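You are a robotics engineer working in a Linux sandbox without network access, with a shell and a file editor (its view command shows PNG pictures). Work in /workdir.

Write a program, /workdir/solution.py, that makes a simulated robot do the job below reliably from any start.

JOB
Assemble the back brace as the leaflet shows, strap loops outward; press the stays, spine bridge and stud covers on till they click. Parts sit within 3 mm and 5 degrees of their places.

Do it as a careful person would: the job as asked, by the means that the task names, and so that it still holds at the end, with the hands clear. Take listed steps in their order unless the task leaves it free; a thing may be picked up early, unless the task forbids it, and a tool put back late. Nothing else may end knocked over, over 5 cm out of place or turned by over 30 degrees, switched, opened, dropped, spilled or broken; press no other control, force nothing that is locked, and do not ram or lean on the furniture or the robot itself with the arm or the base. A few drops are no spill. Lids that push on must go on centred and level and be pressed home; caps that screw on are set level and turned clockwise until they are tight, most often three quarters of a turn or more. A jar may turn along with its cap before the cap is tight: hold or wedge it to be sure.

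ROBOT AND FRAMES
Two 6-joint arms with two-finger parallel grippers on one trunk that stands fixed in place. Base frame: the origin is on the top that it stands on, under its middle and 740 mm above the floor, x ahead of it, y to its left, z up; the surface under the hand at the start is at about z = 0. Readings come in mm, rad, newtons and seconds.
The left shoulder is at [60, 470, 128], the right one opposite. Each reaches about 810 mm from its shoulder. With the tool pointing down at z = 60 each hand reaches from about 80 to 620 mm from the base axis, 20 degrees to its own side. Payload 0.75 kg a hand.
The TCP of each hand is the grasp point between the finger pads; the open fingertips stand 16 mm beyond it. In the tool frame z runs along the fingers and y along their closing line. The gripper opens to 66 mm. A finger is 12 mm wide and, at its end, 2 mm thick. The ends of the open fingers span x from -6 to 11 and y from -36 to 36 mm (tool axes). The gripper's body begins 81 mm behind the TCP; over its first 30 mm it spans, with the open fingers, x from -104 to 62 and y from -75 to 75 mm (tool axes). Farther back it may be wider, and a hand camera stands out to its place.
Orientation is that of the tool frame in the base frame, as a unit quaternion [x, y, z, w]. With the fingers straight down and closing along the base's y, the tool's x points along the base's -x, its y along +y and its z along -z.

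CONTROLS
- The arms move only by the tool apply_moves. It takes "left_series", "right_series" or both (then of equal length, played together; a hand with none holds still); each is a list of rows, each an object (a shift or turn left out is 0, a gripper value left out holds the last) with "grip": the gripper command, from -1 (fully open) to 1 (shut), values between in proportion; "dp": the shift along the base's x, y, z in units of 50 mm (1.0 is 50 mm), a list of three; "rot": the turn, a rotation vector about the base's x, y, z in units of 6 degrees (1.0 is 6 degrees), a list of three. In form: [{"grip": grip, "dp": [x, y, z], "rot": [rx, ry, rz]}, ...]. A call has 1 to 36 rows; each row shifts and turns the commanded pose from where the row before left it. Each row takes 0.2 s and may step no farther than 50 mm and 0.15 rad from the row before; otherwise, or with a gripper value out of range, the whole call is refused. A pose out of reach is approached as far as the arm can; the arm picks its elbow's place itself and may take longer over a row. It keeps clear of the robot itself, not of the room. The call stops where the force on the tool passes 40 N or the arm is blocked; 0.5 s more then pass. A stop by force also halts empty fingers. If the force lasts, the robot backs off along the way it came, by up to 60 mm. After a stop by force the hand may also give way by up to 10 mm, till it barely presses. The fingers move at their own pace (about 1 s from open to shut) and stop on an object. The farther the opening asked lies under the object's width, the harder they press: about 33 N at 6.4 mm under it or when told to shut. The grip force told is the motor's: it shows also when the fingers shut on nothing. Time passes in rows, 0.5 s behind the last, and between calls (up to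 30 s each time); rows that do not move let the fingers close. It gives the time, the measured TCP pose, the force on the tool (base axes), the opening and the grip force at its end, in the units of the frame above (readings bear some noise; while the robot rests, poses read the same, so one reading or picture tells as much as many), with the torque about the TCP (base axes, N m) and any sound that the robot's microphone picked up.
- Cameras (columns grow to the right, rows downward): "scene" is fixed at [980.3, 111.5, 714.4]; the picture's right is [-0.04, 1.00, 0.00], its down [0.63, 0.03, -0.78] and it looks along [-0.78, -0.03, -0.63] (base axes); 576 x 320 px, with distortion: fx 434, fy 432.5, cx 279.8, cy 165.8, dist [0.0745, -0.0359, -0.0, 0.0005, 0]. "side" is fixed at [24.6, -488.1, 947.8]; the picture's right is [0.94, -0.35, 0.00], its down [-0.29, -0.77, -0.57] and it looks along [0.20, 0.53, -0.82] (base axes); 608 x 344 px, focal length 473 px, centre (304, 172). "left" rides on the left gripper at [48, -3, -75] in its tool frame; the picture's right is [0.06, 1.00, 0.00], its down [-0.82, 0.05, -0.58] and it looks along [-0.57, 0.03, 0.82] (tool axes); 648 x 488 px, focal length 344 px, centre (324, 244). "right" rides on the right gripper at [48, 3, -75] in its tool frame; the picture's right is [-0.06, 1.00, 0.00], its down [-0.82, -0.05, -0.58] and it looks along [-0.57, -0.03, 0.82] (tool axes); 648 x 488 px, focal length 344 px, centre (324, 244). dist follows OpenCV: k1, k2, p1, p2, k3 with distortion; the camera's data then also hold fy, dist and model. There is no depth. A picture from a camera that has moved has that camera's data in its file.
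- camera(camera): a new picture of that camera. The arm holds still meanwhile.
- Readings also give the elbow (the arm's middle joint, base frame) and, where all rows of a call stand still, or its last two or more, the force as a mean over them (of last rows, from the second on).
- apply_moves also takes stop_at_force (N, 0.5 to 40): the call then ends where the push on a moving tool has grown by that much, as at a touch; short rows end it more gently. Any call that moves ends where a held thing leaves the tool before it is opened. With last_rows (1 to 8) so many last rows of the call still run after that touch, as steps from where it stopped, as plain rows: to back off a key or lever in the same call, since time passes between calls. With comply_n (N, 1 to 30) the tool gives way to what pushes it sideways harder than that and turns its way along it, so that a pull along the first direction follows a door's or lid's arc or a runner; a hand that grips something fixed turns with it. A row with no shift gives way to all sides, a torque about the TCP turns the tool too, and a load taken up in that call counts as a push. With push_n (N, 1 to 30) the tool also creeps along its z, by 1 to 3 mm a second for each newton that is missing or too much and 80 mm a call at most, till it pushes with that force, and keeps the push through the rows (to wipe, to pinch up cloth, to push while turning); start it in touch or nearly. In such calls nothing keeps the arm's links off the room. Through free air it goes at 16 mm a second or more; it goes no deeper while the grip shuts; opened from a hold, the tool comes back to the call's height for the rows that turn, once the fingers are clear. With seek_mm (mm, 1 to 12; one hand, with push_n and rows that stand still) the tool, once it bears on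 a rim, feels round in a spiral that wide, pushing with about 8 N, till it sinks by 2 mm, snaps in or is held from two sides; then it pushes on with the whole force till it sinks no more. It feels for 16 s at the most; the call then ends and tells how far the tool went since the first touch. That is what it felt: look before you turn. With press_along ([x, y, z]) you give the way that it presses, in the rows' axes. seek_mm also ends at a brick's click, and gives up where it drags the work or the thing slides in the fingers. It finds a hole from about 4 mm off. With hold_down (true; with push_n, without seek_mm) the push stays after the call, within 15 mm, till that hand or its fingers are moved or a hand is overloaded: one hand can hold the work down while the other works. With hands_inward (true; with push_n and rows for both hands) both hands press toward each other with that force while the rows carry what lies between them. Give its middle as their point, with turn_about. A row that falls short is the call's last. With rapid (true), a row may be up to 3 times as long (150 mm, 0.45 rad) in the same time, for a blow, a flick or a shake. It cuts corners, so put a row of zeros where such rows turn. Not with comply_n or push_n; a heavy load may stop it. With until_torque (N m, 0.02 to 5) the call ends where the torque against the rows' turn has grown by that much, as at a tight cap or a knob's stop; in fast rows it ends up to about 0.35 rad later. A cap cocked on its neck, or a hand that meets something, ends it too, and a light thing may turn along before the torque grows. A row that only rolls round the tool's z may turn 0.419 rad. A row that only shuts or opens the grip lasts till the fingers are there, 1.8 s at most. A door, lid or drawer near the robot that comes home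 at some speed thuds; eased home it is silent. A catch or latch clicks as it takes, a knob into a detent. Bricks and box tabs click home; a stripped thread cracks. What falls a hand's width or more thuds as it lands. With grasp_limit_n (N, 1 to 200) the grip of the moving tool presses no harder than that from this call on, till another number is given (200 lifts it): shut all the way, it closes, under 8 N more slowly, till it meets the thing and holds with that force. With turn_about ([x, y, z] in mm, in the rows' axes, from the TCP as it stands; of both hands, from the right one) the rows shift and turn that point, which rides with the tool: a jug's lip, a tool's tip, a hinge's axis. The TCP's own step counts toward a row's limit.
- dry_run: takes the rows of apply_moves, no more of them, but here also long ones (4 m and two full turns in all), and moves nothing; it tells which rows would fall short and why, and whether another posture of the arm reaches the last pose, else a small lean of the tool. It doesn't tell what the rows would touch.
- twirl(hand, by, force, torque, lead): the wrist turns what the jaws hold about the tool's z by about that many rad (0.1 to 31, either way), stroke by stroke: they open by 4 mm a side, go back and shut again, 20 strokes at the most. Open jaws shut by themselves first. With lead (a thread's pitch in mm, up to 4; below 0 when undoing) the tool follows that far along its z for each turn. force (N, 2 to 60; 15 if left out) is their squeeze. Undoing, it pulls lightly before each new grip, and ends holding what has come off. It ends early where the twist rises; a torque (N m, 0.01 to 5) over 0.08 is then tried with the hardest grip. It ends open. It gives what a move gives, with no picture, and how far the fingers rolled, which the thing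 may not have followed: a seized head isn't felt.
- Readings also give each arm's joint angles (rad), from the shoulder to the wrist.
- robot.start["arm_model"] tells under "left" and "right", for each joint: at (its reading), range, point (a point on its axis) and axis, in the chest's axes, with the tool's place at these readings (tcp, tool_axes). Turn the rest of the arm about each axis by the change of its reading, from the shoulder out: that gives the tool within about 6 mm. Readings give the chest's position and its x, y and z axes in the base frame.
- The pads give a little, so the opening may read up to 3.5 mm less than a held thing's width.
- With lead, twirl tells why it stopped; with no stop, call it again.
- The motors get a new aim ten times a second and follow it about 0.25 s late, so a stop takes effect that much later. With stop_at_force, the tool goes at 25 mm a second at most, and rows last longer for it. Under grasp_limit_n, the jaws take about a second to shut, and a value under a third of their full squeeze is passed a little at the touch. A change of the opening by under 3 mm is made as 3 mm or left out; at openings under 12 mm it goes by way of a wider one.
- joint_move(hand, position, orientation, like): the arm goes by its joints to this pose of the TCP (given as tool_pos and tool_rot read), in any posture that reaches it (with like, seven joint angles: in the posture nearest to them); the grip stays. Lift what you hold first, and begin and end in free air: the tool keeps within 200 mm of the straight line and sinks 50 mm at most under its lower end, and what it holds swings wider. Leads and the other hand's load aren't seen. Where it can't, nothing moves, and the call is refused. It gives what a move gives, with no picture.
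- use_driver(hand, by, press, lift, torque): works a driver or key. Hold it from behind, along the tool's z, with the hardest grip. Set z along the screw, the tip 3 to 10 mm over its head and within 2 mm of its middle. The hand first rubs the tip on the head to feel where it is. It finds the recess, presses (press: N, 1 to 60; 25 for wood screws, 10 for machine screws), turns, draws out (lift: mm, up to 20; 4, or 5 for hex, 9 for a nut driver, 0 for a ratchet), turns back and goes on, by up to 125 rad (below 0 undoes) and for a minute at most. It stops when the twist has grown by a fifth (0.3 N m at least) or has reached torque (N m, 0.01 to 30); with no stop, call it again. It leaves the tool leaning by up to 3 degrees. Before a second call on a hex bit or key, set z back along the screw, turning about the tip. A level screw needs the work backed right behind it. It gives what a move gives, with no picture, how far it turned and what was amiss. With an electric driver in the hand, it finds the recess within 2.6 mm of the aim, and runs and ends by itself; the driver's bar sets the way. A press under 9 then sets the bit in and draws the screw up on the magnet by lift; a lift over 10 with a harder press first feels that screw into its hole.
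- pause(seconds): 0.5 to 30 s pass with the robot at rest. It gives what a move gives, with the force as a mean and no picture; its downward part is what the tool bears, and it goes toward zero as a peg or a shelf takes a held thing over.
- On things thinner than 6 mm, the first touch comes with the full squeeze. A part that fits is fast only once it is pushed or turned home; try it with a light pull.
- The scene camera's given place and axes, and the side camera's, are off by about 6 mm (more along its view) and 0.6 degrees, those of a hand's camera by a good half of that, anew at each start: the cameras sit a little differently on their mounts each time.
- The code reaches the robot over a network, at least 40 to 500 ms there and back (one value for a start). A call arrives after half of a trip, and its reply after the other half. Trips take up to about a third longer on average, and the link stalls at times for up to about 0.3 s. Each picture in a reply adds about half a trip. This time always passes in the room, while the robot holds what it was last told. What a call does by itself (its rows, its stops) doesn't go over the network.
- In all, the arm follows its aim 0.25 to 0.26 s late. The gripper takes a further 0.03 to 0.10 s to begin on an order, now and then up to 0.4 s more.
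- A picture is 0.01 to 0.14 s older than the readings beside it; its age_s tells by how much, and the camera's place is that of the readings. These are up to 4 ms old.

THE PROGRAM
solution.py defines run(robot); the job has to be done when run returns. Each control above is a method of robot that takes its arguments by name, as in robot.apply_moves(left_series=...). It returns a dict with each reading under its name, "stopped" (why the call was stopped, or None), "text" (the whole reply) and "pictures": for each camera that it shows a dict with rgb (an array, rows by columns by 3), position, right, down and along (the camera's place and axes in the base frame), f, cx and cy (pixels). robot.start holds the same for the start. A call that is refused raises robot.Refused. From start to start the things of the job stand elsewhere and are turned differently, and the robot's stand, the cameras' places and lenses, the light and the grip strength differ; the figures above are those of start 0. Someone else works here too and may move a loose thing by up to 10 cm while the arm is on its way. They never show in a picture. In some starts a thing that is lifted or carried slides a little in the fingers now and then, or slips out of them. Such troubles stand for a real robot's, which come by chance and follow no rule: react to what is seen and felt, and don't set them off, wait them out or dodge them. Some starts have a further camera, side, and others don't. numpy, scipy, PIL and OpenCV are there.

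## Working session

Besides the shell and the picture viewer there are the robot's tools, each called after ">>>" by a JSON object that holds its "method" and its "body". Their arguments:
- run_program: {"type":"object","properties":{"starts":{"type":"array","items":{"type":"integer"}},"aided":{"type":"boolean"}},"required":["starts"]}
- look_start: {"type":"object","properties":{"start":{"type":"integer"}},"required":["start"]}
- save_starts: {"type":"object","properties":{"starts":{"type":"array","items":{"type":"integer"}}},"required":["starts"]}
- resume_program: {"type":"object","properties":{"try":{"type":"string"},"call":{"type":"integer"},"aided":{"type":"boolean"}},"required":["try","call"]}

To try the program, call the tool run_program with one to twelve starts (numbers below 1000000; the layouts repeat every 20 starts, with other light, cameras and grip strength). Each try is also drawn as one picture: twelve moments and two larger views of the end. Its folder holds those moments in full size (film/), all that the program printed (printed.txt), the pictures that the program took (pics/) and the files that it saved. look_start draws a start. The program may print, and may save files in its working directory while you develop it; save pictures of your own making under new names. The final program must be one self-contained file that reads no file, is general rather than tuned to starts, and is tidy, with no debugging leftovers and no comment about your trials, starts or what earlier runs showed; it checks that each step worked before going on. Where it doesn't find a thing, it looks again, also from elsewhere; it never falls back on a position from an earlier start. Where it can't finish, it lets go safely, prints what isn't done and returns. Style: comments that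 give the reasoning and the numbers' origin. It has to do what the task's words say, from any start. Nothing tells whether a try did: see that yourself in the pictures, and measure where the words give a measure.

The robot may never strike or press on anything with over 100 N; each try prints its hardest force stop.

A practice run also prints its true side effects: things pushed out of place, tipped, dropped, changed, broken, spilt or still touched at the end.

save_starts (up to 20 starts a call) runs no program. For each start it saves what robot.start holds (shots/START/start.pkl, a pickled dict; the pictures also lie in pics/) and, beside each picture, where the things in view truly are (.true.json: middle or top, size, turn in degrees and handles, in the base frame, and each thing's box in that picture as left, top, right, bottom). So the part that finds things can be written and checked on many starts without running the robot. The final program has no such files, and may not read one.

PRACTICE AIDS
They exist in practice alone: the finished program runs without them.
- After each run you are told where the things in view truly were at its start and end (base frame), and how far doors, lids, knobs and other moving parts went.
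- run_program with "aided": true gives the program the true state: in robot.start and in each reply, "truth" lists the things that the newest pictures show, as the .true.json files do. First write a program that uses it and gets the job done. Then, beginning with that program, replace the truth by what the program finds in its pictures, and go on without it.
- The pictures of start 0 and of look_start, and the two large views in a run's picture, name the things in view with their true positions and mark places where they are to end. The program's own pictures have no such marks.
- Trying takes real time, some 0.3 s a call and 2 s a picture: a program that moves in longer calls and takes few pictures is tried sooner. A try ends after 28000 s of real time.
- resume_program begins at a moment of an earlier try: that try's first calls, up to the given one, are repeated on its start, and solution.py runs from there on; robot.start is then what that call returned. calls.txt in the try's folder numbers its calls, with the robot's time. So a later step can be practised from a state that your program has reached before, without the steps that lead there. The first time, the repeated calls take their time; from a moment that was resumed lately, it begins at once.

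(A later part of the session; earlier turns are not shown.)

```bash
cd /workdir; cat src/j_job.py
```

```text
# ----------------------------------------------------------------------------------------------
# The job.
# ----------------------------------------------------------------------------------------------

ORIGIN = np.eye(4)
TRIES = 12  # for each step
CARRYING = 14.0  # mm a row; a part that falls out at this pace does not roll far
# Where to aim on the next try if a part has come down on top of its guide.  The guides take in
# misses of about 1.3 mm, and the arm's scatter alone makes a second try at the middle worthwhile.
RETRIES = 1.2 * np.array([(0, 0), (0, 0), (1, 0), (-1, 0), (0, 1), (0, -1), (2, 0), (-2, 0), (0, 0)])


class Job:
    """What is known of the work, and the steps that get it done."""

    def __init__(self, robot):
        self.robot = robot  #DEBUG
        self.arms = [Arm(robot, hand) for hand in ("left", "right")]
        self.random = np.random.default_rng(1)
        self.ground = stamped(np.zeros(MAP_CELLS, np.float32), [(JIG, ORIGIN), (PANEL, ORIGIN)])
        self.tall = np.zeros(MAP_CELLS, np.float32)
        self.panel = ORIGIN  # it has up to a millimetre of play in its jig
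        self.loose, self.fitted = [], {}  # fitted: the part for each finished step's number
        self.suspects = []  # spots at which a part was thought to be but could not be taken
        self.busy = self.arms[0]  # the arm that need not be parked

    # What is where.

    def parts(self, but=None):
        return [part for part in self.loose + list(self.fitted.values()) if part is not but]

    def undone(self):
        return [number for number in range(len(STEPS)) if number not in self.fitted]

    def bodies(self, but=None):
        return [(PANEL, self.panel)] + [part.body for part in self.parts(but)]

    def room(self, but=None, daring=False):
        """Daring takes 2 mm off all sides of the low things, which a finger can slide down along."""
        heights = stamped(self.ground, [part.body for part in self.parts(but)])
        return Room(np.maximum(cv2.erode(heights, np.ones((5, 5))) if daring else heights, self.tall))

    def look(self, arm):
        view = arm.look()
        self.debug_view(view)  #DEBUG
        return view

    # Getting about.

    def park(self, arm):
        """High over the arm's own end of the table, out of the other one's way."""
        tool = arm.base @ pose((230, arm.side * 400, 260), leaning(-arm.side * 20 * DEG))
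        arm.follow([arm.solve(tool)], opening=FULL_OPENING)

    def use(self, arm):
        """Only one hand is over the work at a time."""
        if self.busy is not arm:
            self.withdraw(self.busy)
            self.park(self.busy)
        self.busy = arm

    def off_mast(self, arm, T):
        """T, moved ahead till the hand can turn all round without meeting the mast."""
        x, y, _ = apply(inv(arm.stand()), T[:3, 3])
        return pose(X * max(np.sqrt(max(190 ** 2 - y ** 2, 0)) - x, 0)) @ T

    def rise(self, arm, height):
        """The first 20 mm are straight up, out of whatever is round the fingers."""
        now = arm.tool()
        if apply(now, TIP)[2] < height - 3:
            first = arm.straight(arm.overhead(now, min(height, apply(now, TIP)[2] + 20)), pitch=7)
            arm.follow(first + [arm.solve(arm.overhead(now, height), first[-1])], rest=0, shift=20.0)

    def withdraw(self, arm):
        """Up and away from the mast: from there the hand can go anywhere."""
        self.rise(arm, 150)
        clear = arm.overhead(self.off_mast(arm, arm.tool()), 150)
        if np.linalg.norm(gap(clear, arm.tool())[:2]) > 5:
            arm.slide(clear, rest=0)

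    def travel(self, arm, goal, load=np.zeros((0, 3)), opening=None):
        """Takes the hand to the goal on the lowest level on which the way is free, so that a part
        that slips out has not far to fall.  The load is points of that part, in the tool frame."""
        self.use(arm)
        room, now = self.room(), arm.tool()
        points = np.vstack([hand_at(max(arm.opening, opening or 0)), load])
        last = arm.solve(goal)
        for height, detour in itertools.product((55, 80, 125, 150, 180, 220), (False, True)):
            up, over = (arm.overhead(T, height) for T in (now, goal))
            path = [arm.solve(up, arm.joints), arm.solve(over, last)]
            if detour:
                path[1:1] = [arm.solve(arm.overhead(self.off_mast(arm, T), height), near)
                             for T, near in zip((up, over), path)]
            stations = [arm.tool(joints) for a, b in zip(path, path[1:])
                        for joints in np.linspace(a, b, int(np.abs(b - a).max() / 0.02) + 2)]
            # The way has to be as clear as its ends are.
            ends = min(room.margin(apply(T, points), above=10) for T in (up, over))
            within = all(arm.chain.within(joints, 0.03) for joints in path[1:-1])
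            if ends and within and all(room.margin(apply(T, points), above=10) >= ends for T in stations):
                break
        self.debug_say(arm, f"travel {height} {detour}") if height > 55 or detour else None  #DEBUG
        self.rise(arm, height)
        lower = gap(over, goal)[2] > 2
        arm.follow(path[1:], opening=opening, rest=1 if lower else 2, shift=CARRYING if len(load) else ROW_SHIFT)
        if arm.astray:
            arm.take_aim()
            arm.follow(path[-1:], rest=2)
        if lower:
            arm.slide(goal, rest=2)

    # Calibrating and surveying.

    def sight_panel(self, view):
        """Lets the arm learn from a view, if it shows enough of the panel."""
        fit, camera = view.arm.sight(view)
        if fit.seen > 50 and fit.support > 0.7:
            view.arm.learn(view, fit, camera)

    def telling_view(self, arm, like):
        """Of 60 poses from which the camera sees the panel, the one that tells most about the arm."""
        options = []
        for _ in range(5000):
            yaw, pitch, roll = self.random.uniform((-170, -20, -25), (60, 35, 25))
            x, y, distance = self.random.uniform((-50, -20, 160), (30, 80, 260))
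            axes = leaning(arm.side * yaw * DEG, pitch * DEG) @ rot(X * roll * DEG)
            # The middle of the strip that the fingers leave free lies 14 degrees off the tool's axis.
            eye = np.array([x, arm.side * y, PANEL_TOP]) - axes @ unit([-0.25, 0, 1]) * distance
            tool = pose(eye - axes @ arm.finger_mount[:3, 3], axes)
            if tool[2, 3] > 95 and -190 < tool[0, 3] < 20 and arm.reaches(tool):
                joints = arm.solve(tool)
                camera, rates = arm.camera(joints)
                pixels = Edges(like, PANEL, ORIGIN, camera=camera).rates(camera[:3, 3])[:, :6]
                information = pixels.T @ pixels
                information = np.linalg.solve(np.eye(6) + information @ arm.UNEXPLAINED, information)
                gain = np.linalg.slogdet(np.eye(6) + information @ rates @ arm.covariance @ rates.T)[1]
                options.append((gain * (len(pixels) > 150), joints))
            if len(options) == 60:
                break
        return max(options, key=lambda option: option[0])[1]

    def calibrate(self, arm):
        """Finds the panel, and learns the arm's errors from six more views of it."""
        self.use(arm)
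        for x, y, yaw in ((340, 100, 55), (300, 170, 90), (340, 170, 20), (240, 100, 40), (320, 300, 90)):
            tool = arm.base @ pose((x, arm.side * y, 215), leaning(-arm.side * yaw * DEG, 5 * DEG))
            arm.follow([arm.solve(tool)], rest=2)
            view = self.look(arm)
            found = find_panel(view)
            if found:
                break
        else:
            raise Trouble("the panel is not to be seen")
        panel = view.camera @ inv(found[1])
        arm.base = inv(level(*panel[:2, 3], 0, yaw_of(panel))) @ arm.base
        arm.learn(view, *found)
        for _ in range(6):
            arm.follow([self.telling_view(arm, view)], rest=2)
            view = self.look(arm)
            self.sight_panel(view)

    def sweep(self, arm, variation=np.zeros(2)):
        """Five views that cover the arm's half of the table; each shows a strip 145 mm wide."""
        self.use(arm)
        self.withdraw(arm)
        views = []
        for y, z, pitch in ((110, 205, 8), (190, 235, 0), (300, 235, 0), (410, 235, 0), (520, 235, 0)):
            spot = np.array([295, y, z]) + np.r_[variation, 0]
            tool = arm.base @ pose(spot * [1, arm.side, 1], leaning(-arm.side * 90 * DEG, pitch * DEG))
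            arm.follow([arm.solve(tool)], opening=FULL_OPENING, rest=2)
            views.append(self.look(arm))
            self.debug_mark(survey=True)  #DEBUG
        return views

    def take_stock(self, views):
        """Finds everything afresh, beginning where it was last seen or was meant to go."""
        shoulders, basket = [arm.chain.shoulder for arm in self.arms], find_basket(views)
        self.tall = tall_things(self.arms[0].stand(), shoulders, basket)
        views = [past(view, basket) for view in views]

        def refit(part, *sigmas):
            spot = part.pose[:3, 3]
            others = around(self.parts(part), spot)
            return Fit(nearest(views, spot), part.kind.shape, part.pose, doubt(part.pose, sigmas), others)

        def missed(part):
            """Whether a fitted part that no catch holds is not seen, although nothing covers it."""
            under = any(other.top > part.top + 3 and covered(part.pose[:3, 3], other) for other in self.fitted.values())
            return not (part.kind.clicks or under or refit(part, 0.7, 0.7, 0.3, 0.3, 0.3, 0.5).good)

        doubted = [number for number, part in self.fitted.items() if missed(part)]
        wanted = [STEPS[number][0] for number in self.undone() + doubted]
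        search = Search(views, wanted, list(self.fitted.values()), self.suspects)
        for part in self.loose:
            search.offer(part.kind, refit(part, 2, 2, 0.2, 0.2, 0.2, 2))
        for kind, place in (STEPS[number] for number in self.undone()[:1]):
            search.offer(kind, refit(Part(kind, self.panel @ place), 4, 1.5, kind.entry / 4, 1, 2, 1.5))
        self.loose = search.found
        # The tall things have bright rims, and no part's middle comes nearer to them than half its width.
        barred = cv2.dilate(self.tall, np.ones((13, 13))) > 8
        search.comb(stamped(self.ground, self.bodies()[1:]), barred)
        # A fitted part may merely lie in shadow.  It has come off only if one too many lies about.
        for number in doubted:
            kind = STEPS[number][0]
            needed = sum(STEPS[other][0] is kind for other in self.undone())
            if sum(part.kind.upright is kind for part in self.loose) > needed:
                del self.fitted[number]
        self.debug_stock()  #DEBUG

    def survey(self, views=()):
        """Looks the table over, and again from farther out and in for as long as a part is missing."""
        for ahead in (0, 80, -60):
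            if ahead or not views:
                variation = self.random.uniform((-20, 0), (20, 50)) + [ahead, 0]
                arms = sorted(self.arms, key=lambda arm: arm is not self.busy)
                views = [*views] + [view for arm in arms for view in self.sweep(arm, variation)]
            self.take_stock(views)
            if len(self.loose) == len(self.undone()):
                break

    # Taking a part.

    def approach(self, arm, part, tool, opening):
        """Hovers over a part and looks at it, since it may have been moved.  The tool's pose is given
        for where the part was last seen, and returned for where it is now."""
        hover = arm.hover(tool)
        wide = self.room().margin(apply(hover, hand_at(FULL_OPENING)), above=10) == Room.MARGINS[-1]
        self.travel(arm, hover, opening=FULL_OPENING if wide else opening)
        view, others = self.look(arm), self.bodies(part)
        ground = stamped(self.ground, others[1:])
        # One view alone could take a shadow's edge for the part's, so the old pose has the first say,
        # and one far from it counts only if it fits clearly.
        fits = []
        for reach in (0.8, 2.5, 7):
            fits.append(fit_stance([view], part.kind, *part.pose[:2, 3], yaw_of(part.pose), ground, others,
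                                   shift=reach, turn=min(reach * 0.75, 4), before=part.pose))
            if fits[-1][1].quality > 0.8:
                break
        else:
            fits.pop()
        kind, fit = fits[-1]
        self.debug_fit("lying", part.pose, fit, view)  #DEBUG
        if not fit.good:
            self.suspects.append(part.pose[:3, 3])
            raise Trouble(f"the {part.kind.name} is no longer where it was")
        if kind is not part.kind or kind.turns and abs(gap(fit.pose, part.pose)[5]) > 15 * DEG:
            part.kind, part.pose = kind, fit.pose
            raise Trouble(f"the {kind.name} lies otherwise than it seemed to")
        seek_strip(view, part, fit.pose)
        seen = kind.spun_like(fit.pose, part.pose)
        tool, part.pose = seen @ inv(part.pose) @ tool, seen
        if arm.stretch(raised(tool, RUN_IN)) > WRIST_REACH + 6:
            raise Trouble(f"the {part.kind.name} has got out of reach")
        self.travel(arm, raised(tool, RUN_IN), opening=opening)
        return tool

    def check_width(self, arm, grip, part):
        if not -4 < arm.opening - grip.width < 1:  # the pads give by up to 3.5 mm
            raise Trouble(f"the {part.kind.name} is not between the fingers")

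    def pick(self, part, transfer):
        """Returns the part's pose in the tool frame."""
        arm, grip = transfer.arm, transfer.grip
        opening = grip.opening + (5 if transfer.margin == Room.MARGINS[-1] else 0)
        part.pose = transfer.start
        target = self.approach(arm, part, transfer.start @ grip.tool, opening)
        for _ in range(3):  # a joint may stick on the way down and take the fingers aside
            miss = arm.settle(target)
            self.debug_say(arm, "down", miss)  #DEBUG
            if np.hypot(*miss[:2]) < 2 or miss[2] < -3:
                break
        if np.abs(miss).max() > 3:
            raise Trouble(f"the fingers met something on the way down to the {part.kind.name}")
        arm.jaws(0)
        self.debug_say(arm, "shut")  #DEBUG
        if arm.opening < 2:
            self.suspects.append(part.pose[:3, 3])
        self.check_width(arm, grip, part)
        # Shutting brings the part into the middle between the pads, and square with them.
        off = gap(inv(arm.tool()) @ target @ inv(grip.tool), inv(grip.tool))
        return nudged(inv(grip.tool), off * [1, 0, 1, 0, 1, 0])

    def drag(self, part, room):
        """Draws a part into the open under the fingertips."""
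        found = plan_drag(self.arms, part, room)
        if not found:
            self.suspects.append(part.pose[:3, 3])
            raise Trouble(f"the fingers cannot get at the {part.kind.name}")
        (arm, touch, alike), shift = found
        self.debug_say(arm, f"drag {touch.label} {shift}")  #DEBUG
        target = self.approach(arm, part, alike @ touch.tool, touch.opening)
        arm.jaws(touch.opening)
        arm.lower(raised(target, -1), touch.toe)
        start, joints = arm.tool(), arm.joints
        # The soft arm trails its command as it drags, so the command may go well past the end.
        for share in np.arange(0, 1.7, 5 / np.linalg.norm(shift)):
            joints = arm.solve(pose(shift * share) @ start, joints)
            arm.push(joints, 8)
            went = gap(arm.tool(), start)[:3] * [1, 1, 0]
            self.debug_say(arm, "dragged", went)  #DEBUG
            if went @ shift > shift @ shift:
                break
        arm.relax()
        part.pose = pose(went) @ part.pose
        self.approach(arm, part, pose(went) @ target, touch.opening)

    # Putting it on.

    def see_held(self, view, part, held):
        """The part's pose in the tool frame.  The pads fix it sideways; between them it may have slid
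        or swung.  Of a stay just one end shows, which is too little to follow a large slide by; such
        a stay misses its pocket and is picked up anew."""
        tool = view.arm.tool(view.joints)
        sigmas = (0.7, 0.15, 0.6, 0.4, 1, 0.3) if part.kind.tint == WHITE else (3, 0.25, 3, 0.7, 5, 0.6)
        lever = shifting(tool[:3, 3], (tool @ held)[:3, 3])
        fit = Fit([view], part.kind.shape, tool @ held, lever @ doubt(tool, sigmas, apply(tool, TIP)) @ lever.T)
        self.debug_fit("held", tool @ held, fit, view)  #DEBUG
        held = inv(tool) @ fit.pose if fit.good else held
        seek_strip(view, part, tool @ held)
        if part.plain:
            part.kind = part.kind.flipped
            raise Trouble(f"the {part.kind.name} shows its underside")
        return held

    def see_place(self, view, kind, place, held):
        """How what carries a place is shifted: the carrier under a pulley, else the panel."""
        play = doubt(self.panel, (0.8, 0.8, 0.2, 0.05, 0.05, 0.3))
        fit = Fit([view], PANEL, self.panel, play, self.bodies()[1:] + [held])
        self.debug_fit("panel", self.panel, fit, view, False)  #DEBUG
        if fit.seen > 30 and fit.support > 0.7:
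            self.panel = level(*fit.pose[:2, 3], 0, yaw_of(fit.pose))
        if kind is not PULLEY:
            return self.panel
        number = next(n for n, (other, T) in enumerate(STEPS) if other is CARRIER and T[1, 3] == place[1, 3])
        carrier, seat = self.fitted[number], self.panel @ STEPS[number][1]
        play = doubt(seat, (0.6, 0.6, 0.2, 0.2, 0.1, 0.5))
        fit = Fit([view], CARRIER.shape, seat, play, self.bodies(carrier) + [held])
        self.debug_fit("carrier", seat, fit, view, False)  #DEBUG
        carrier.pose = level(*fit.pose[:2, 3], seat[2, 3], yaw_of(fit.pose)) if fit.good else seat
        return carrier.pose @ inv(STEPS[number][1])

    def let_go(self, arm, grip):
        arm.relax()
        arm.jaws(grip.opening)
        self.rise(arm, HOVER)

    def lay_over(self, arm, kind, T):
        """Takes the top of a standing part along an arc to the ground, bearing on it lightly so that
        its foot stays where it is and it turns between the pads."""
        start, joints = arm.tool(), arm.joints
        for share in np.linspace(0, 1, 13):
            joints = arm.solve(pose(swing(kind, T, share)) @ start, joints)
            arm.push(joints, 5)
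            self.debug_say(arm, "swung", arm.miss(pose(swing(kind, T, share)) @ start, TIP))  #DEBUG

    def put(self, part, transfer, held, final):
        """Lowers the part onto its guide, or onto a free spot, and lets go of it there."""
        arm, grip, kind = transfer.arm, transfer.grip, part.kind
        entry, end = kind.entry if final else 0, transfer.end
        self.travel(arm, raised(end @ inv(held), entry + RUN_IN), apply(held, kind.shape.hull))
        self.forget_clicks()
        for retry in RETRIES if final else RETRIES[:2]:
            self.check_width(arm, grip, part)
            if not kind.turned:  # at so large a lean there is no room to make up for a swing in the fingers
                view = self.look(arm)
                held = self.see_held(view, part, held)
            if final:
                end = self.see_place(view, kind, transfer.end, (kind.shape, arm.tool() @ held)) @ transfer.end
            along = 2.5 if kind.tint == WHITE else 1  # a stay's pocket takes in more that way, and it is seen less well
            target = end @ pose((retry[0] * along, retry[1], 0)) @ inv(held)
            if arm.stretch(raised(target, entry + RUN_IN)) > WRIST_REACH + 6 or tilt_of(held @ grip.tool) > 15 * DEG:
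                raise Trouble(f"the {kind.name} has slid too far in the fingers")
            # The fingertips stop short of the ground if the part sits higher in them than planned.
            stop = max(grip.drop + (apply(grip.tool, grip.toe) - apply(inv(held), grip.toe))[2], 0) if grip.drop else 0
            height = arm.lower(target, held[:3, 3], entry, stop)
            self.debug_say(arm, f"lowered {height:.1f}")  #DEBUG
            if height < max(min(entry / 2, 5), stop + 3):
                if kind is kind.upright.flipped and tilt_of(end) > 60 * DEG:
                    self.lay_over(arm, kind, end)
                part.pose = end
                return self.let_go(arm, grip)
            arm.slide(raised(target, entry + RUN_IN), rest=2, shift=12.0)
        raise Trouble(f"the {kind.name} would not go on")

    def carry(self, part, transfer, final):
        """A part that is still in the hand when something goes wrong is laid back where it was."""
        arm, grip = transfer.arm, transfer.grip
        held = self.pick(part, transfer)
        self.loose.remove(part)
        try:
            self.put(part, transfer, held, final)
        except Trouble:
            if 3 < arm.opening < grip.opening - 2:
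                self.travel(arm, raised(part.pose @ inv(held), RUN_IN), apply(held, part.kind.shape.hull))
                arm.lower(part.pose @ inv(held), stop=grip.drop and 1)
                self.let_go(arm, grip)
            raise
        finally:
            self.loose.append(part)

    def check_seated(self, arm, part, place):
        """Looks whether the part sits at its place; one that has yet to click stands a little proud."""
        arm.jaws(FULL_OPENING)
        view = self.look(arm)
        fit = Fit([view], part.kind.shape, part.pose, doubt(part.pose, (1, 1, 1.5, 1, 1, 0.7)), self.bodies(part))
        self.debug_fit("seated", part.pose, fit, view)  #DEBUG
        # The long white and purple parts have plain edges all round, so a poor fit means that they lie
        # otherwise; the edges of the others are lost here and there in shadows.
        clear = fit.quality > 0.75 if part.kind.tint in (WHITE, PURPLE) else fit.good
        if not clear or not self.seated(Part(part.kind, fit.pose), place):
            raise Trouble(f"the {part.kind.name} does not sit at its place")
        seek_strip(view, part, fit.pose)

    def seated(self, part, place):
        """Whether the part is down on its guides, which then hold it well within the 3 mm and 5 degrees."""
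        if part.kind.turned:
            return False
        beside, above = part.kind.misfit(part.pose, self.panel @ place)
        # A stay rides on its pocket's wall when it is 2.5 mm out; what is on a pin cannot be so far out.
        return beside < (2.5 if part.kind.tint == WHITE else 3.5) and above < (5 if part.kind.clicks else 3.5)

    def touch_for(self, part, tries):
        found = plan_touch(self.arms, part, self.room(), self.varied(touches_for(part.kind), tries))
        if not found:
            raise Trouble(f"the fingers cannot get on top of the {part.kind.name}")
        return found

    def press_home(self, part, tries):
        """Presses on the part's top, harder each time, till it clicks."""
        arm, touch, alike = self.touch_for(part, tries)
        target = raised(alike @ touch.tool, -1)
        self.travel(arm, raised(target, RUN_IN + 6), opening=touch.opening)
        arm.jaws(touch.opening)
        height = arm.lower(target, touch.toe, 3, -3)
        self.debug_say(arm, f"touch {arm.hand} {touch.label} {height:.1f}")  #DEBUG
        # Before it clicks a part stands up to 2 mm proud; a stay with one end beside its pocket, 2.7.
        if -2.4 < height < 2.2 + tries / 2 and not self.clicked():
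            # The robot breaks off at 40 N, but a quarter of a second late; that is kept for a stiff part.
            arm.press([12, 16, 20, 24, 27, 30, 32, 34, 34, 35, 35] + [48] * (tries > 0 and not part.plain))
        self.debug_say(arm, "pushed", arm.miss(target, touch.toe))  #DEBUG
        arm.relax()
        self.rise(arm, HOVER)
        if not self.clicked() and part.plain:
            part.kind = part.kind.flipped
            raise Trouble(f"the {part.kind.name} did not click, and shows its underside")
        if not self.clicked():
            raise Trouble(f"the {part.kind.name} did not click")

    def forget_clicks(self):
        for arm in self.arms:
            arm.clicks = 0

    def clicked(self):
        return any(arm.clicks for arm in self.arms)

    def varied(self, grips, tries):
        """What went wrong once is tried in another way."""
        for grip in grips:
            grip.cost += self.random.uniform(0, 2 * tries)
        return grips

    def choose(self, kind, place):
        """A part that already lies at the place goes first, then one that has fallen onto the panel
        and is in the way.  Else parts from the left go to the places on the left, which come first."""
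        def claim(part):
            distance = np.linalg.norm(gap(part.pose, place)[:2])
            return -min(distance, 15), (np.abs(part.pose[:2, 3]) < 130).all(), part.pose[1, 3]

        parts = [part for part in self.loose if part.kind.upright is kind]
        if not parts:
            raise Trouble(f"no {kind.name} is to be seen")
        return max(parts, key=claim)

    def fit_part(self, number, tries):
        """Brings a part to that step's place, by as many transfers as it takes, and presses it home."""
        kind, place = STEPS[number]
        part = self.choose(kind, place)
        if self.seated(part, place):  # so says the survey, from afar
            arm, touch, alike = self.touch_for(part, tries)
            self.travel(arm, arm.hover(alike @ touch.tool))
            self.check_seated(arm, part, place)
        for _ in range(8):
            if self.seated(part, place):
                break
            room = self.room(part, daring=tries > 3)
            transfer, final = plan(self.arms, part, place, room, self.varied(grips_for(part.kind), tries))
            self.debug_plan(number, part, transfer, final)  #DEBUG
            if transfer is None:
                self.drag(part, room)
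            elif final and part.kind.turned:
                self.carry(part, transfer, False)
                part.kind, part.pose = part.kind.turned, part.pose @ inv(part.kind.release)
            else:
                self.carry(part, transfer, final)
                if final:
                    self.check_seated(transfer.arm, part, place)
        else:
            raise Trouble(f"the {kind.name} could not be brought to its place")
        if kind.clicks:
            part.pose = self.panel @ place
            if not self.clicked():  # a soft catch takes as the part is set down
                self.press_home(part, tries)
            self.forget_clicks()
        self.loose.remove(part)
        self.fitted[number] = part

    def begin(self):
        """Calibrates both arms and finds the parts."""
        for arm in self.arms:
            self.park(arm)
        views = []
        for arm in self.arms:
            self.calibrate(arm)
            for view in self.sweep(arm):
                self.sight_panel(view)
                views.append(view)
        for view in views:
            view.camera = view.arm.camera(view.joints)[0]
        self.survey(views)

    def step(self, number, tries):
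        """Does that step, and first any before it that turn out to have come undone."""
        # The covers will hide the pulleys, so all is looked over once more before they go on.
        if tries or STEPS[number][0] is COVER and STEPS[number - 1][0] is PULLEY:
            self.survey()
        while number not in self.fitted:
            self.fit_part(self.undone()[0], tries)

    def persist(self, task, attempt):
        """Makes attempts, each told how many went before it, till one gets through."""
        for tries in range(TRIES):
            try:
                if tries:
                    self.free_hand()
                return attempt(tries)
            except (Trouble, ValueError) as trouble:  # the latter if a pose cannot be worked out
                print(f"Trouble in {task}: {trouble}.")
        raise Trouble(f"{task} failed {TRIES} times")

    def free_hand(self):
        self.busy.relax()
        self.busy.jaws(min(self.busy.opening + RELEASE, FULL_OPENING))

    def finish(self):
        """Lets go, takes the hand clear of the work and tells what is left to do."""
        for move in (self.free_hand, lambda: self.withdraw(self.busy), lambda: self.park(self.busy)):
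            with contextlib.suppress(Trouble, ValueError):
                move()
        left = [f"{STEPS[number][0].name} (step {number + 1})" for number in self.undone()]
        print("Not fitted: " + ", ".join(left) + "." if left else "The brace is assembled.")


def run(robot):
    job = Job(robot)
    try:
        job.persist("the first look", lambda tries: job.begin())
        for number in range(len(STEPS)):
            job.persist(f"step {number + 1}", functools.partial(job.step, number))
    except Trouble as trouble:
        print(f"Giving up: {trouble}.")
    finally:
        job.finish()
```

```bash
cd /workdir; cat src/i_plan.py src/g_room.py
```

```text
# ----------------------------------------------------------------------------------------------
# Planning: which hand takes a part, where, and at what lean.
# ----------------------------------------------------------------------------------------------

PITCHES = np.array([0, 10, -10, 18, -18, 26, 34]) * DEG  # a lean lengthens the reach
TABLE_BACK = -340.0  # nothing is laid down behind this line, a hand's width from the table's edge
RELEASE = 7.0  # mm by which the jaws open beyond a part


class Grip:
    """A way for the fingers to be at a kind of part; tool is the tool's pose in the part's frame."""

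    def __init__(self, spot, opening, yaw, pitch, cost):
        axes = leaning(yaw, pitch)
        # A leaning fingertip reaches lowest with one corner of its 10 mm wide end.
        self.toe = TIP - 5 * np.sign(axes[2, 0].round(2)) * X
        self.tool = pose(spot + Z * (axes @ (TIP - self.toe))[2] - axes @ TIP, axes)
        self.opening, self.width = opening, opening - RELEASE
        self.drop = max(2 - spot[2], 0)  # it is let go this much early, to keep the tips 2 mm off the ground
        self.cost = cost + (pitch / (20 * DEG)) ** 2 + (spot[0] / 50) ** 2
        self.label = (round(spot[0]), float(spot[2]), round(yaw / DEG), round(pitch / DEG))  #DEBUG


def grips_for(kind):
    """Ways to hold it between the fingers.  For a tumbled part those at the turning leans come last."""
    holds = [(x, width, 0) for x, width in kind.grips] + [(0, kind.size[0], np.pi / 2)] * (kind.axis is X)
    grips = [Grip(np.array([x, 0, depth]), width + RELEASE, yaw + flip, pitch, 2 * kind.depths.index(depth))
             for (x, width, yaw), depth, flip, pitch in itertools.product(holds, kind.depths, kind.flips, PITCHES)]
    if kind.turned:
        x, width = kind.grips[-1]
        grips += [Grip(np.array([x, 0, kind.depths[0]]), width + RELEASE, *lean, 0) for lean in TURNING]
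    return grips


def touches_for(kind):
    """Ways to have the fingertips 1 mm over its top: apart where it is wide enough, which steadies
    it and leaves room for post or pin, and with their lowest corners on its middle."""
    touches = []
    for quarter, pitch in itertools.product(range({0: 1, 1: 4, 2: 2}[kind.turns]), PITCHES):
        opening = 22 if kind.size[1 - quarter % 2] > 30 else 0
        touch = Grip(Z * (kind.size[2] + 1), opening, quarter * np.pi / 2, pitch, 0)
        touch.tool[:2, 3] -= apply(touch.tool, touch.toe)[:2]
        touches.append(touch)
    return touches


def ways(arm, poses, grips, room, entry=None):
    """For each grip with which the arm can take a part at one of the poses, or with an entry given
    put it there: a cost, the best of the poses, and the room that the fingers have."""
    found = {}
    for grip in grips:
        hand, options = hand_at(grip.opening), []
        for T in poses:
            tool = T @ grip.tool if entry is None else raised(T @ grip.tool, grip.drop)
            stretch = max(arm.stretch(tool), arm.stretch(raised(tool, (entry or 0) + RUN_IN)))
            margin = room.margin(apply(tool, hand)) if stretch < WRIST_REACH else 0
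            if margin:
                # A stretched arm steers badly, and the wrist is in mid-range with the camera on its inner side.
                out = unit((tool[:3, 3] - arm.shoulder())[:2])
                cost = (max(stretch - 530, 0) / 25) ** 2 + 9 / margin + 0.3 * (tool[:2, 0] @ out)
                options.append((cost, T, margin))
        for option in sorted(options, key=lambda option: option[0]):
            tool = option[1] @ grip.tool
            if arm.reaches(tool) and arm.reaches(arm.hover(tool) if entry is None else raised(tool, entry + RUN_IN)):
                found[grip] = option
                break
    return found


class Transfer:
    """One hand's way of taking a part from one pose to another."""

    def __init__(self, arm, grip, start, end):
        self.arm, self.grip = arm, grip
        self.cost = grip.cost + start[0] + end[0]
        self.start, self.margin, self.end = start[1], start[2], end[1]


def cheapest(starts, ends):
    """The best transfer that joins such ways, which are given for each arm; or None."""
    transfers = [Transfer(arm, grip, starts[arm][grip], ends[arm][grip])
                 for arm in starts for grip in starts[arm] if grip in ends[arm]]
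    return min(transfers, key=lambda transfer: transfer.cost, default=None)


def free_spots(kind, room, near):
    """Level, empty places for a part, those first that lie nearest to all the given points."""
    length, width, _ = kind.size
    spare = 24 if kind is CARRIER or kind.turned else 8  # a loop needs more, and so does a part that is to tip over
    border = np.array([length, width]) / 2 + spare
    patch = np.stack(np.meshgrid(*(np.linspace(-b, b, int(b) + 1) for b in border), 0), -1).reshape(-1, 3)
    grid = itertools.product(np.arange(-330, 0, 12), np.arange(-300, 301, 12))
    for x, y in sorted(grid, key=lambda spot: np.linalg.norm(np.array(near)[:, :2] - spot, axis=1).max()):
        for yaw in np.array([90, 0, 45, 135] if kind.turns else [0]) * DEG:
            points = apply(level(x, y, 0, yaw), patch)
            heights = room.heights[cells(points)]
            if np.ptp(heights) < 0.1 and heights[0] < BOARD_TOP + 0.1 and points[:, 0].min() > TABLE_BACK:
                yield level(x, y, heights[0], yaw)


def swing(kind, T, share):
    """How far the hand has gone that lays over a part standing on end at T, by that share of the way."""
    grip, foot = apply(T, [[kind.grips[-1][0], 0, kind.size[2] / 2], [kind.size[0] / 2, 0, kind.size[2] / 2]])
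    # The fingertips reach 7 mm past the point about which the part turns between them.
    return (rot(T[:3, 1] * share * (np.pi - QUARTER)) - np.eye(3)) @ (grip - foot) + Z * 8 * share


def rightings(arm, kind, grips, room):
    """The ways to set a tumbled part down the right way up, on the open board in front of the arm."""
    if kind.upright.turns:
        spots, yaws = itertools.islice(free_spots(kind, room, [(-150, arm.side * 190)]), 0, 150, 5), (0, 180)
    else:
        spots, yaws = itertools.islice(free_spots(kind, room, [(-110, arm.side * 190)]), 0, 60, 12), range(0, 360, 15)
    poses = [spot @ level(0, 0, 0, yaw * DEG) @ kind.release for spot in spots for yaw in yaws]
    found = {}
    for grip in grips if tilt_of(kind.release) < 60 * DEG else grips[-len(TURNING):]:
        usable = poses
        if kind is kind.upright.flipped:  # the hand also needs room where it has laid the part over
            usable = [T for T in poses if ways(arm, [pose(swing(kind, T, 1)) @ T], [grip], room, 0)]
        found.update(ways(arm, usable, [grip], room, 0))
    return found


def plan(arms, part, place, room, grips):
    """The next transfer of the part, and whether it ends at the place, or for a tumbled part in a
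    righting.  Where no one grip serves at both ends, the part is first laid down where the
    other hand, or another grip, can take it."""
    kind = part.kind
    starts = {arm: ways(arm, kind.alike(part.pose), grips, room) for arm in arms}
    if kind.turned:
        ends = {arm: rightings(arm, kind, grips, room) for arm in arms}
    else:
        ends = {arm: ways(arm, kind.alike(place), grips, room, kind.entry) for arm in arms}
    if not any(ends.values()):
        raise Trouble(f"there is no room for the hand where the {kind.name} has to go")
    direct = cheapest(starts, ends)
    options = [(direct.cost, direct, True)] if direct else []
    # Two easy transfers cost about 10 together, so they are worked out only against a clearly worse one.
    if any(starts.values()) and (not direct or direct.cost > 14):
        near = [(-110, 0)] if kind.turned else [arm.shoulder() for arm in arms]
        for spot in itertools.islice(free_spots(kind, room, near), 0, 120, 3):
            first = cheapest(starts, {arm: ways(arm, kind.alike(spot), starts[arm], room, 0) for arm in arms})
            second = cheapest({arm: ways(arm, kind.alike(spot), ends[arm], room) for arm in arms}, ends)
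            if first and second:
                options.append((first.cost + second.cost + 2, first, False))
                if len(options) > 6:
                    break
    return min(options, key=lambda option: option[0])[1:] if options else (None, False)


def plan_touch(arms, part, room, touches, shift=(0, 0, 0)):
    """The arm, touch and tool pose with which to bear on the part's top, there and after the shift."""
    options = []
    for arm in arms:
        for touch, (cost, alike, _) in ways(arm, part.kind.alike(part.pose), touches, room).items():
            end = pose(shift) @ alike @ touch.tool
            if arm.reaches(end) and room.margin(apply(end, hand_at(touch.opening))):
                options.append((cost + touch.cost, arm, touch, alike))
    return min(options, key=lambda option: option[0])[1:] if options else None


def plan_drag(arms, part, room):
    """For a part that lies too close to something to be gripped: the shortest shift over free ground
    that gives the fingers room, and the touch that drags it there."""
    kind = part.kind
    below = apply(part.pose, underside(kind))
    grips = [grip for grip in grips_for(kind) if grip.cost < 2]
    angles = yaw_of(part.pose) + np.arange(0, 360, 30) * DEG
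    for wanted, distance, angle in itertools.product(room.MARGINS[:0:-1], (30, 45, 60, 90, 120), angles):
        shift = rot(Z * angle) @ X * distance
        way = below + unit(shift) * np.arange(8, distance + 12, 4)[:, None, None]
        if (room.heights[cells(way)] < way[..., 2] + 3.5).all():  # a fitted height is good to 2 mm
            found = [ways(arm, kind.alike(pose(shift) @ part.pose), grips, room) for arm in arms]
            if any(option[2] >= wanted for options in found for option in options.values()):
                if touch := plan_touch(arms, part, room, touches_for(kind), shift):
                    return touch, shift
    return None

# ----------------------------------------------------------------------------------------------
# Room for the hand: a map of heights, one cell to the mm.
# ----------------------------------------------------------------------------------------------

MAP_CORNER, MAP_CELLS = np.array([-520, -680]), np.array([800, 1360])
BASKET_HEIGHT = 101.0  # triangulated, as is the leaflet's lean of 30 degrees
LEAFLET_LEAN = 30 * DEG
MAST = ((47, 50), (34, 150), (22, 900))  # radius and height of its foot, clamp and pole
ARM_FOOT = ((108, 15), (72, 170))


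def cells(points):
    at = np.clip(np.rint(points[..., :2]).astype(int) - MAP_CORNER, 0, MAP_CELLS - 1)
    return at[..., 0], at[..., 1]


def columns(shape, T):
    """For each solid of a body, the whole mm that it covers: x, y, lowest and highest z."""
    for planes, corners in zip(shape.solids, shape.corners):
        corners = apply(T, corners)
        spans = (np.arange(np.floor(low), high + 1) for low, high in zip(corners.min(0)[:2], corners.max(0)))
        flat = np.stack(np.meshgrid(*spans), -1).reshape(-1, 2)
        normals = planes[:, :3] @ T[:3, :3].T
        rise = np.where(np.abs(normals[:, 2]) < 1e-6, 1e-6, normals[:, 2])
        z = (normals @ T[:3, 3] - planes[:, 3] - flat @ normals[:, :2].T + 1e-3) / rise
        low, high = z[:, rise < 0].max(1), z[:, rise > 0].min(1)
        yield np.c_[flat, low, high][high > low]


def stamped(heights, bodies):
    """The map with those bodies, (shape, pose) each, added."""
    heights = heights.copy()
    for body in bodies:
        for block in columns(*body):
            heights[cells(block)] = np.maximum(heights[cells(block)], block[:, 3])
    return heights


def underside(kind, pitch=2):
    """Points on what can be seen of a part from below, in its own frame."""
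    blocks = np.vstack(list(columns(kind.shape, np.eye(4))))
    points = blocks[(blocks[:, :2] % pitch == 0).all(1), :3]
    return points - Z * points[:, 2].min()


def resting(kind, x, y, yaw, heights):
    """The pose in which the part lies as low as the things under it allow."""
    points = apply(level(0, 0, 0, yaw), underside(kind))
    lift = heights[cells(points + [x, y, 0])] - points[:, 2]
    # The pull toward level settles a part whose middle lies just over an edge.
    plane = np.c_[np.ones(len(points)), points[:, :2], -points[:, :2]]  # height, and slopes up and down
    z, *slopes = linprog([1, 0.3, 0.3, 0.3, 0.3], -plane, -lift).x
    up = unit([slopes[2] - slopes[0], slopes[3] - slopes[1], 1])
    return pose((x, y, z), rot(unit(np.cross(Z, up)) * np.arccos(up[2])) @ rot(Z * yaw))


def drum(x, y, radius, height):
    shape = Shape()
    shape.prism(circle(radius, x, y), 0, height, None)
    return shape


def tall_things(base, shoulders, basket):
    """Heights of the robot's mast and feet, the basket and the leaflet.  The strip behind the board
    is kept clear as if the leaflet stood all along it."""
    shapes = [drum(*apply(base, centre)[:2], *size) for centre, sizes in
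              [((0, 0, 0), MAST)] + [(shoulder, ARM_FOOT) for shoulder in shoulders] for size in sizes]
    behind = np.arange(MAP_CELLS[0]) + MAP_CORNER[0] - BOARD[:, 0].max() - 2
    leaflet = np.repeat(np.maximum(behind / np.tan(LEAFLET_LEAN), 0)[:, None], MAP_CELLS[1], 1)
    return stamped(leaflet.astype(np.float32), [(shape, np.eye(4)) for shape in shapes + [basket]])


def hand_points():
    """Points on one finger (y counts from its pad) and on the rest of the hand, in the tool frame.
    Measured in the other hand's pictures; they agree with the spans in the robot's data."""
    finger = []
    for z in np.r_[16:-10:-2, -10:-74:-6]:
        front, back, outside = (np.interp(-z, [-16, 40, 52, 73], values) for values in
                                ([-1.2, -25, -31, -26], [8.6, 22, 29, 26], [1.8, 27, 28, 28]))
        finger += [(x, y, z) for x in np.linspace(front, back, int((back - front) / 4) + 2)
                   for y in np.linspace(0, outside, int(outside / 6) + 2)]
    body = []
    boxes = (((-33, 28), (-77, 77), (-100, -73)),  # the fingers' rail
             ((25, 62), (-15, 15), (-95, -70)),  # camera
             ((-106, -30), (-38, 38), (-133, -90)),  # the housing in front
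             ((-38, 25), (-45, 45), (-220, -100)))  # wrist
    for box in boxes:
        grid = np.stack(np.meshgrid(*(np.linspace(a, b, (b - a) // 9 + 2) for a, b in box)), -1).reshape(-1, 3)
        body.append(grid[np.isin(grid[:, 0], box[0]) | np.isin(grid[:, 1], box[1]) | (grid[:, 2] == box[2][1])])
    return np.array(finger), np.vstack(body)


FINGER_POINTS, BODY_POINTS = hand_points()


def hand_at(opening):
    return np.vstack([finger_points(FINGER_POINTS, opening, side) for side in (-1, 1)] + [BODY_POINTS])


class Room:
    """Tells how well points of a hand or its load keep clear of what is on a map."""

    MARGINS = (1.5, 3.0, 5.0)  # mm to the side; the first is three times the arm's usual miss

    def __init__(self, heights):
        self.heights = heights
        x, y = np.mgrid[-5:6, -5:6]
        self.widened = [cv2.dilate(heights, (np.hypot(x, y) <= margin).astype(np.uint8)) for margin in self.MARGINS]

    def margin(self, points, above=0.6):
        """The widest of the margins that the points keep, or 0.  The map has no overhangs, so the
        way straight up from there is as free."""
        at = cells(points)
        gaps = [(points[:, 2] - heights[at]).min() for heights in self.widened]
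        return max((margin for margin, least in zip(self.MARGINS, gaps) if least > above), default=0)
```

```bash
cd /workdir; ls runs/044_start109 | head -20; cat runs/044_start109/printed.txt; tail -60 runs/044_start109/calls.txt | cut -c1-260; cat dev/harness.py
```

```text
calls.txt
film
film.png
pics
printed.txt
solution.py
Trouble in step 3: the left arm is not where it was sent.
Trouble in step 6: the pulley carrier lies otherwise than it seemed to.
Trouble in step 6: the pulley carrier lies otherwise than it seemed to.
Trouble in step 18: the fingers met something on the way down to the stud cover.
Trouble in step 18: the fingers met something on the way down to the stud cover.
Trouble in step 19: the fingers met something on the way down to the stud cover.
Trouble in step 19: the fingers met something on the way down to the stud cover.
Trouble in step 19: the fingers met something on the way down to the stud cover.
Trouble in step 19: the fingers met something on the way down to the stud cover.
Trouble in step 19: the fingers met something on the way down to the stud cover.
Trouble in step 19: the fingers met something on the way down to the stud cover.
Trouble in step 19: the fingers met something on the way down to the stud cover.
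Trouble in step 19: the fingers met something on the way down to the stud cover.
Trouble in step 19: the fingers met something on the way down to the stud cover.
Trouble in step 19: the fingers met something on the way down to the stud cover.
Trouble in step 19: the fingers met something on the way down to the stud cover.
Trouble in step 19: the fingers met something on the way down to the stud cover.
Giving up: step 19 failed 12 times.
Not fitted: stud cover (step 19).
1631 2624.0 s camera
1632 2631.6 s apply_moves
1633 2636.4 s apply_moves
1634 2636.6 s camera
1635 2639.8 s apply_moves
1636 2641.4 s apply_moves
1637 2642.3 s apply_moves
1638 2644.2 s apply_moves
1639 2645.5 s apply_moves
1640 2646.7 s apply_moves
1641 2649.0 s apply_moves
1642 2650.3 s apply_moves
1643 2651.6 s apply_moves
1644 2652.8 s apply_moves
1645 2655.1 s apply_moves
1646 2656.4 s apply_moves
1647 2657.5 s apply_moves
1648 2658.6 s apply_moves
1649 2661.4 s apply_moves
1650 2662.9 s apply_moves
1651 2665.2 s apply_moves
1652 2665.4 s camera
1653 2667.3 s apply_moves
1654 2667.5 s camera
1655 2669.5 s apply_moves
1656 2669.7 s camera
1657 2671.8 s apply_moves
1658 2672.0 s camera
1659 2674.0 s apply_moves
1660 2674.2 s camera
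1661 2678.5 s apply_moves
1662 2681.6 s apply_moves
1663 2681.8 s camera
1664 2683.6 s apply_moves
1665 2683.8 s camera
1666 2685.9 s apply_moves
1667 2686.1 s camera
1668 2688.1 s apply_moves
1669 2688.3 s camera
1670 2690.4 s apply_moves
1671 2690.6 s camera
1672 2697.9 s apply_moves
1673 2702.9 s apply_moves
1674 2703.1 s camera
1675 2705.1 s apply_moves
1676 2706.6 s apply_moves
1677 2707.6 s apply_moves
1678 2709.5 s apply_moves
1679 2711.0 s apply_moves
1680 2712.1 s apply_moves
1681 2714.4 s apply_moves
1682 2716.0 s apply_moves
1683 2717.1 s apply_moves
1684 2719.4 s apply_moves
1685 2720.9 s apply_moves
1686 2722.1 s apply_moves
1687 2723.2 s apply_moves
1688 2726.0 s apply_moves
1689 2727.6 s apply_moves
1690 2732.0 s apply_moves
from exp import *
cv2.setNumThreads(1)
import exp,os,time,sys
LOG=open('log.txt','w',buffering=1) if '/runs/' in os.getcwd() else sys.stdout
import builtins,core
def print(*a): builtins.print(*a,file=LOG)
def both(*a): print(*a); builtins.print(*a)
def brief(*a):
    a=(str(a[0]).replace('Trouble in step','Step'),)+a[1:]
    print(*a)
    if 'injected' not in str(a[0]): builtins.print(str(a[0])[:70])
core.print=brief
def star(k): return '^' if k is k.upright.flipped else '*'*k.stances.index(k)
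Job.debug_plan=lambda self,n,p,t,final: print(n,p.kind.name+star(p.kind),p.pose[:3,3].round(),t and (t.arm.hand,t.grip.label,round(float(t.cost),1),final))
def dv(self,view):
    KEPT.append(keep(view)); KEPT[-1]['call']=self.robot.n; KEPT[-1]['bodies']=[(p.kind.name,p.pose) for p in self.parts()]; KEPT[-1]['rgb']=cv2.imencode('.png',view.rgb)[1]
    if not self.loose and not self.fitted: KEPT[-1]['view']=view
def dfit(self,what,T,fit,view,picture=True):
    d=inv(T)@fit.pose
    print('  ',what,f'#{len(KEPT)-1}',fit.count,round(fit.support,2),round(fit.weakest,2),pose6(d).round(1),'z %.1f'%fit.pose[2,3])
    KEPT[-1].setdefault('fits',[]).append((what,fit.pose,T))
    if picture: cv2.imwrite(f'fit_{len(KEPT)-1:03d}_{what}.jpg',draw(view,[fit],1.5))
Job.debug_view=dv; Job.debug_fit=dfit
Job.debug_mark=lambda self,**k: KEPT[-1].update(k)
TR=[]; OFFSET=[0]; import resource
Arm.debug_trace=lambda self,m: TR.append(m.round(1).tolist())
Arm.debug_lag=lambda self,lag: lag>14 and np.linalg.norm(self.force)<10 and print('   lag',f'@{self.robot.n}',round(lag),self.force.round())
def dsay(self,a,t,miss=None):
    print('  ',t,f'@{self.robot.n}','z %.1f'%tip(a)[2],'F',a.force.round(0),'w',a.opening,'' if miss is None else miss.round(1),a.reply['stopped'] or '',a.reply.get('heard') or '',str(TR).replace(' ','') if TR else ''); TR.clear()
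Job.debug_say=dsay
Job.debug_stock=lambda self: print('   stock',len(self.loose),'of',19-len(self.fitted),[(p.kind.name[:1]+p.kind.name[-3:]+star(p.kind),*p.pose[:3,3].round().astype(int).tolist(),round(tilt_of(p.pose)/DEG)) for p in self.loose if not self.fitted or self.undone() and p.kind.upright is STEPS[self.undone()[0]][0]])
import core
NAMES={k:v for k,v in vars(core).items() if isinstance(v,(Kind,Shape))}
NAMES.pop('stay',None)
NAMES.update(CAP_ON_SIDE=CAP.stances[1],CAP_UPSIDE_DOWN=CAP.stances[2],PULLEY_ON_EDGE=PULLEY.stances[1])
for _n,_k in list(NAMES.items()):
    if isinstance(_k,Kind) and _k.upright.turns:
        if _k.flipped: NAMES[_n+'^']=_k.flipped
        for _i,_s in enumerate(s for s in _k.stances[1:] if s is not _k.flipped): NAMES[_n+'*'*(_i+1)]=_s
Rec.shapes={id(v):(v,k) for k,v in NAMES.items()}
def save(job):
    for j in KEPT:
        if 'view' in j: j['camera']=j.pop('view').camera
    pickle.dump(dict(views=KEPT,offset=OFFSET[0],stands=[a.stand() for a in job.arms]),open('views.pkl','wb'))
def ck(job,name):
    checkpoint(job.robot,name,job)
def load_ck(robot,run,name):
    import glob
    return restore(robot,glob.glob(f'/workdir/runs/{run}/ck_*_{name}.pkl')[0],NAMES)
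DROP=dict(armed=False,done=set(),steps=(),rng=None)
_rows,_put=Arm.rows,Job.put
def rows(self,rows):
    side=np.linalg.norm(sum((np.array(r.get('dp',[0,0,0.]))[:2]*50 for r in rows),np.zeros(2)))
    if DROP['armed'] and side>50 and len(rows)>3:
        DROP['armed']=False; k=int(DROP['rng'].integers(len(rows)//4,len(rows)-1)); rows=[dict(r) for r in rows[:k+3]]
        rows[k]['grip']=1-2*(self.opening+9)/66; _rows(self,rows); r=_rows(self,[{'grip':1}]); r['stopped']='injected'; return r
    return _rows(self,rows)
def put(self,part,transfer,held,final):
    n=self.undone()[0]
    if n in DROP['steps'] and n not in DROP['done']: DROP['done'].add(n); DROP['armed']=True
    try: return _put(self,part,transfer,held,final)
    finally: DROP['armed']=False
Arm.rows,Job.put=rows,put
def force_flip(job,n):
    """practice only: lays an upright part on its back"""
    kind=STEPS[n][0]; part=max((p for p in job.loose if p.kind is kind),key=lambda p:p.pose[1,3]); real=kind.flipped
    kind.add_upside_down(kind.shape,real.grips,kind.depths[0]+2*(kind is CARRIER)); part.kind=kind.flipped; part.kind.size=kind.size
    stances=part.kind.stances=[part.kind]
    try:
        for _ in range(4):
            t,final=plan(job.arms,part,STEPS[n][1],job.room(part),grips_for(part.kind)); job.debug_plan(n,part,t,final)
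            job.carry(part,t,False)
            if final: break
    except Trouble as e: both('flip',e)
    kind.flipped=real; part.kind=kind; job.free_hand(); job.survey()
def drive(robot,resume=None,until=19,drops=(),seed=0,flips=()):
    DROP.update(steps=drops,rng=np.random.default_rng(int(abs(robot.start['left_tool_pos'][0])*10)+seed))
    t=time.process_time(); job=load_ck(Rec(robot),resume[0],f's{resume[1]}') if resume else Job(Rec(robot))
    OFFSET[0]=job.robot.n; job.__dict__.setdefault('suspects',[]); job.loose=list(job.loose)
    for p in job.parts(): p.__dict__.setdefault('plain',False)
    for a in job.arms: a.__dict__.setdefault('astray',False)
    try:
        if resume and len(resume)>2:  # from any call of that step on
            job.robot.n=OFFSET[0]=resume[2]
            for a in job.arms: a.note(robot.start); a.take_aim()
            job.busy=min(job.arms,key=lambda a:abs(a.tool()[1,3])+3*a.tool()[2,3]); job.free_hand(); job.survey()
        if not resume: job.persist('the first look',lambda t: job.begin()); save(job)
        for n in range(resume[1] if resume else 0,until): 
            ck(job,f's{n}')
            if n in flips: force_flip(job,n)
            job.persist(f'step {n+1}',functools.partial(job.step,n))
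    except Trouble as e: both('GIVING UP',e)
    finally:
        job.finish()
        save(job); both('done',len(job.fitted),'cpu',round(time.process_time()-t),'MB',resource.getrusage(0).ru_maxrss//1024)
```

```bash
cd /workdir; cat dev/offline.py; cat dev/stub.sh; cat dev/exp.py | head -120; ls runs/044_start109/pics | tail -30; cat runs/044_start109/pics/1723_right.json
```

```text
# replays the first look of a run of the built program from its pics: job,views=first_look(RUN)
import sys,glob,json; sys.path.insert(0,'/workdir/dev')
from harness import *
import core
class Fake:
    class Refused(Exception): pass
    n=0
    def __init__(s,run):
        s.start=pickle.load(open(f"/workdir/shots/{run.split('start')[1]}/start.pkl",'rb'))
        s.files=sorted((f for f in glob.glob(f'/workdir/runs/{run}/pics/*.png') if int(f.split('/')[-1].split('_')[0])),key=lambda f:int(f.split('/')[-1].split('_')[0]))
    def camera(s,camera):
        f=s.files.pop(0); s.last=f; assert camera in f,(camera,f); j=json.load(open(f[:-4]+'.json')); j['rgb']=cv2.imread(f)[:,:,::-1].copy()
        return dict(text='',pictures={camera:j})
    def joint_move(s,**k): return dict(text='')
def first_look(run):
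    for name in('follow','send','slide'): setattr(Arm,name,lambda *a,**k:None)
    Job.telling_view=lambda *a:None; Job.withdraw=Job.park=lambda *a:None
    look=Arm.look
    def near(self):
        j=json.load(open(self.robot.files[0][:-4]+'.json'))
        self.joints=self.chain.posture(pose(j['position'],orthonormal([j[k] for k in('right','down','along')]))@inv(self.read_mount)); return look(self)
    Arm.look=near
    job=Job(Fake(run)); got=[]; survey=Job.survey; Job.survey=lambda self,views=(): got.extend(views)
    job.begin(); Job.survey=survey
    return job,got
if __name__=='__main__':
    job,vs=first_look(sys.argv[1])
    core.self_debug=lambda k,p,s,f,S: k.tint==WHITE and print('   ',k.name+star(k),p[:2],round(float(s),2),f.count,round(f.support,2),round(f.weakest,2),round(f.balance),f.pose[:3,3].round(),round(yaw_of(f.pose)/DEG),round(tilt_of(f.pose)/DEG))
    job.take_stock(vs)
#!/bin/bash
# usage: stub.sh [drive arguments]
printf "import sys; sys.path.insert(0,'/workdir/dev')\nfrom harness import *\ndef run(robot): drive(robot,$1)\n" > /workdir/solution.py
from core import *
from rec import Rec,checkpoint,restore
import models
np.set_printoptions(precision=2,suppress=True,linewidth=200)
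KEPT=[]
def keep(v): return dict(rgb=v.rgb,hand=v.arm.hand,joints=v.joints,opening=v.opening,f=v.f,cx=v.centre[0]+.5,cy=v.centre[1]+.5,camera=v.arm.camera(v.joints)[0],free=np.packbits(v.free),tool=v.arm.tool(v.joints))
def look(a,**extra):
    v=a.look(); KEPT.append(dict(keep(v),**extra)); pickle.dump(dict(views=KEPT),open('views.pkl','wb')); return v
def go(a,T,**k):
    q=a.solve(T)
    if q is None: print('unreachable',a.hand,T[:3,3],a.stretch(T)); q=a.solve(T,a.joints)
    return a.follow([q],**k)
def park(a): go(a,a.base@pose((230,a.side*400,260),leaning(-a.side*20*DEG)))
def grip_pose(x,height,yaw,pitch):
    R=leaning(yaw,pitch); return pose(np.array([x,0,height+4.9*abs(np.sin(pitch))])-R@TIP,R)
def tip(a): return apply(a.tool(),TIP)
def say(a,t): print(t,tip(a),'F',a.force.round(1),'w',a.opening,a.reply[a.hand+'_grip_force'],a.reply['stopped'] or '',[ (k,v) for k,v in a.reply.items() if 'sound' in k or 'hear' in k])
def jaws(a,w,**k): 
    a.asked_opening=w; a.note(a.robot.apply_moves(**{a.hand+'_series':[{'grip':1-2*w/66}]},**k))
def pose6(T): return np.r_[T[:3,3],rotvec(T[:3,:3])/DEG]
900_right.json
900_right.png
902_right.json
902_right.png
904_right.json
904_right.png
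906_right.json
906_right.png
909_left.json
909_left.png
911_left.json
911_left.png
913_left.json
913_left.png
915_left.json
915_left.png
917_left.json
917_left.png
921_right.json
921_right.png
943_right.json
943_right.png
952_right.json
952_right.png
975_right.json
975_right.png
977_right.json
977_right.png
990_right.json
990_right.png
{"position": [273.2, -217.0, 274.4], "right": [-0.998, 0.0626, -0.003], "down": [0.0421, 0.7045, 0.7084], "along": [0.0464, 0.7069, -0.7058], "f": 344.0, "cx": 324.0, "cy": 244.0, "age_s": 0.064}
```

>>> {"method": "save_starts", "body": {"starts": [109,107]}}

```text
shots/109: start.pkl, pics/000_scene.true.json, pics/000_right.true.json, pics/000_left.true.json, pics/000_side.true.json
shots/107: start.pkl, pics/000_scene.true.json, pics/000_right.true.json, pics/000_left.true.json, pics/000_side.true.json
```

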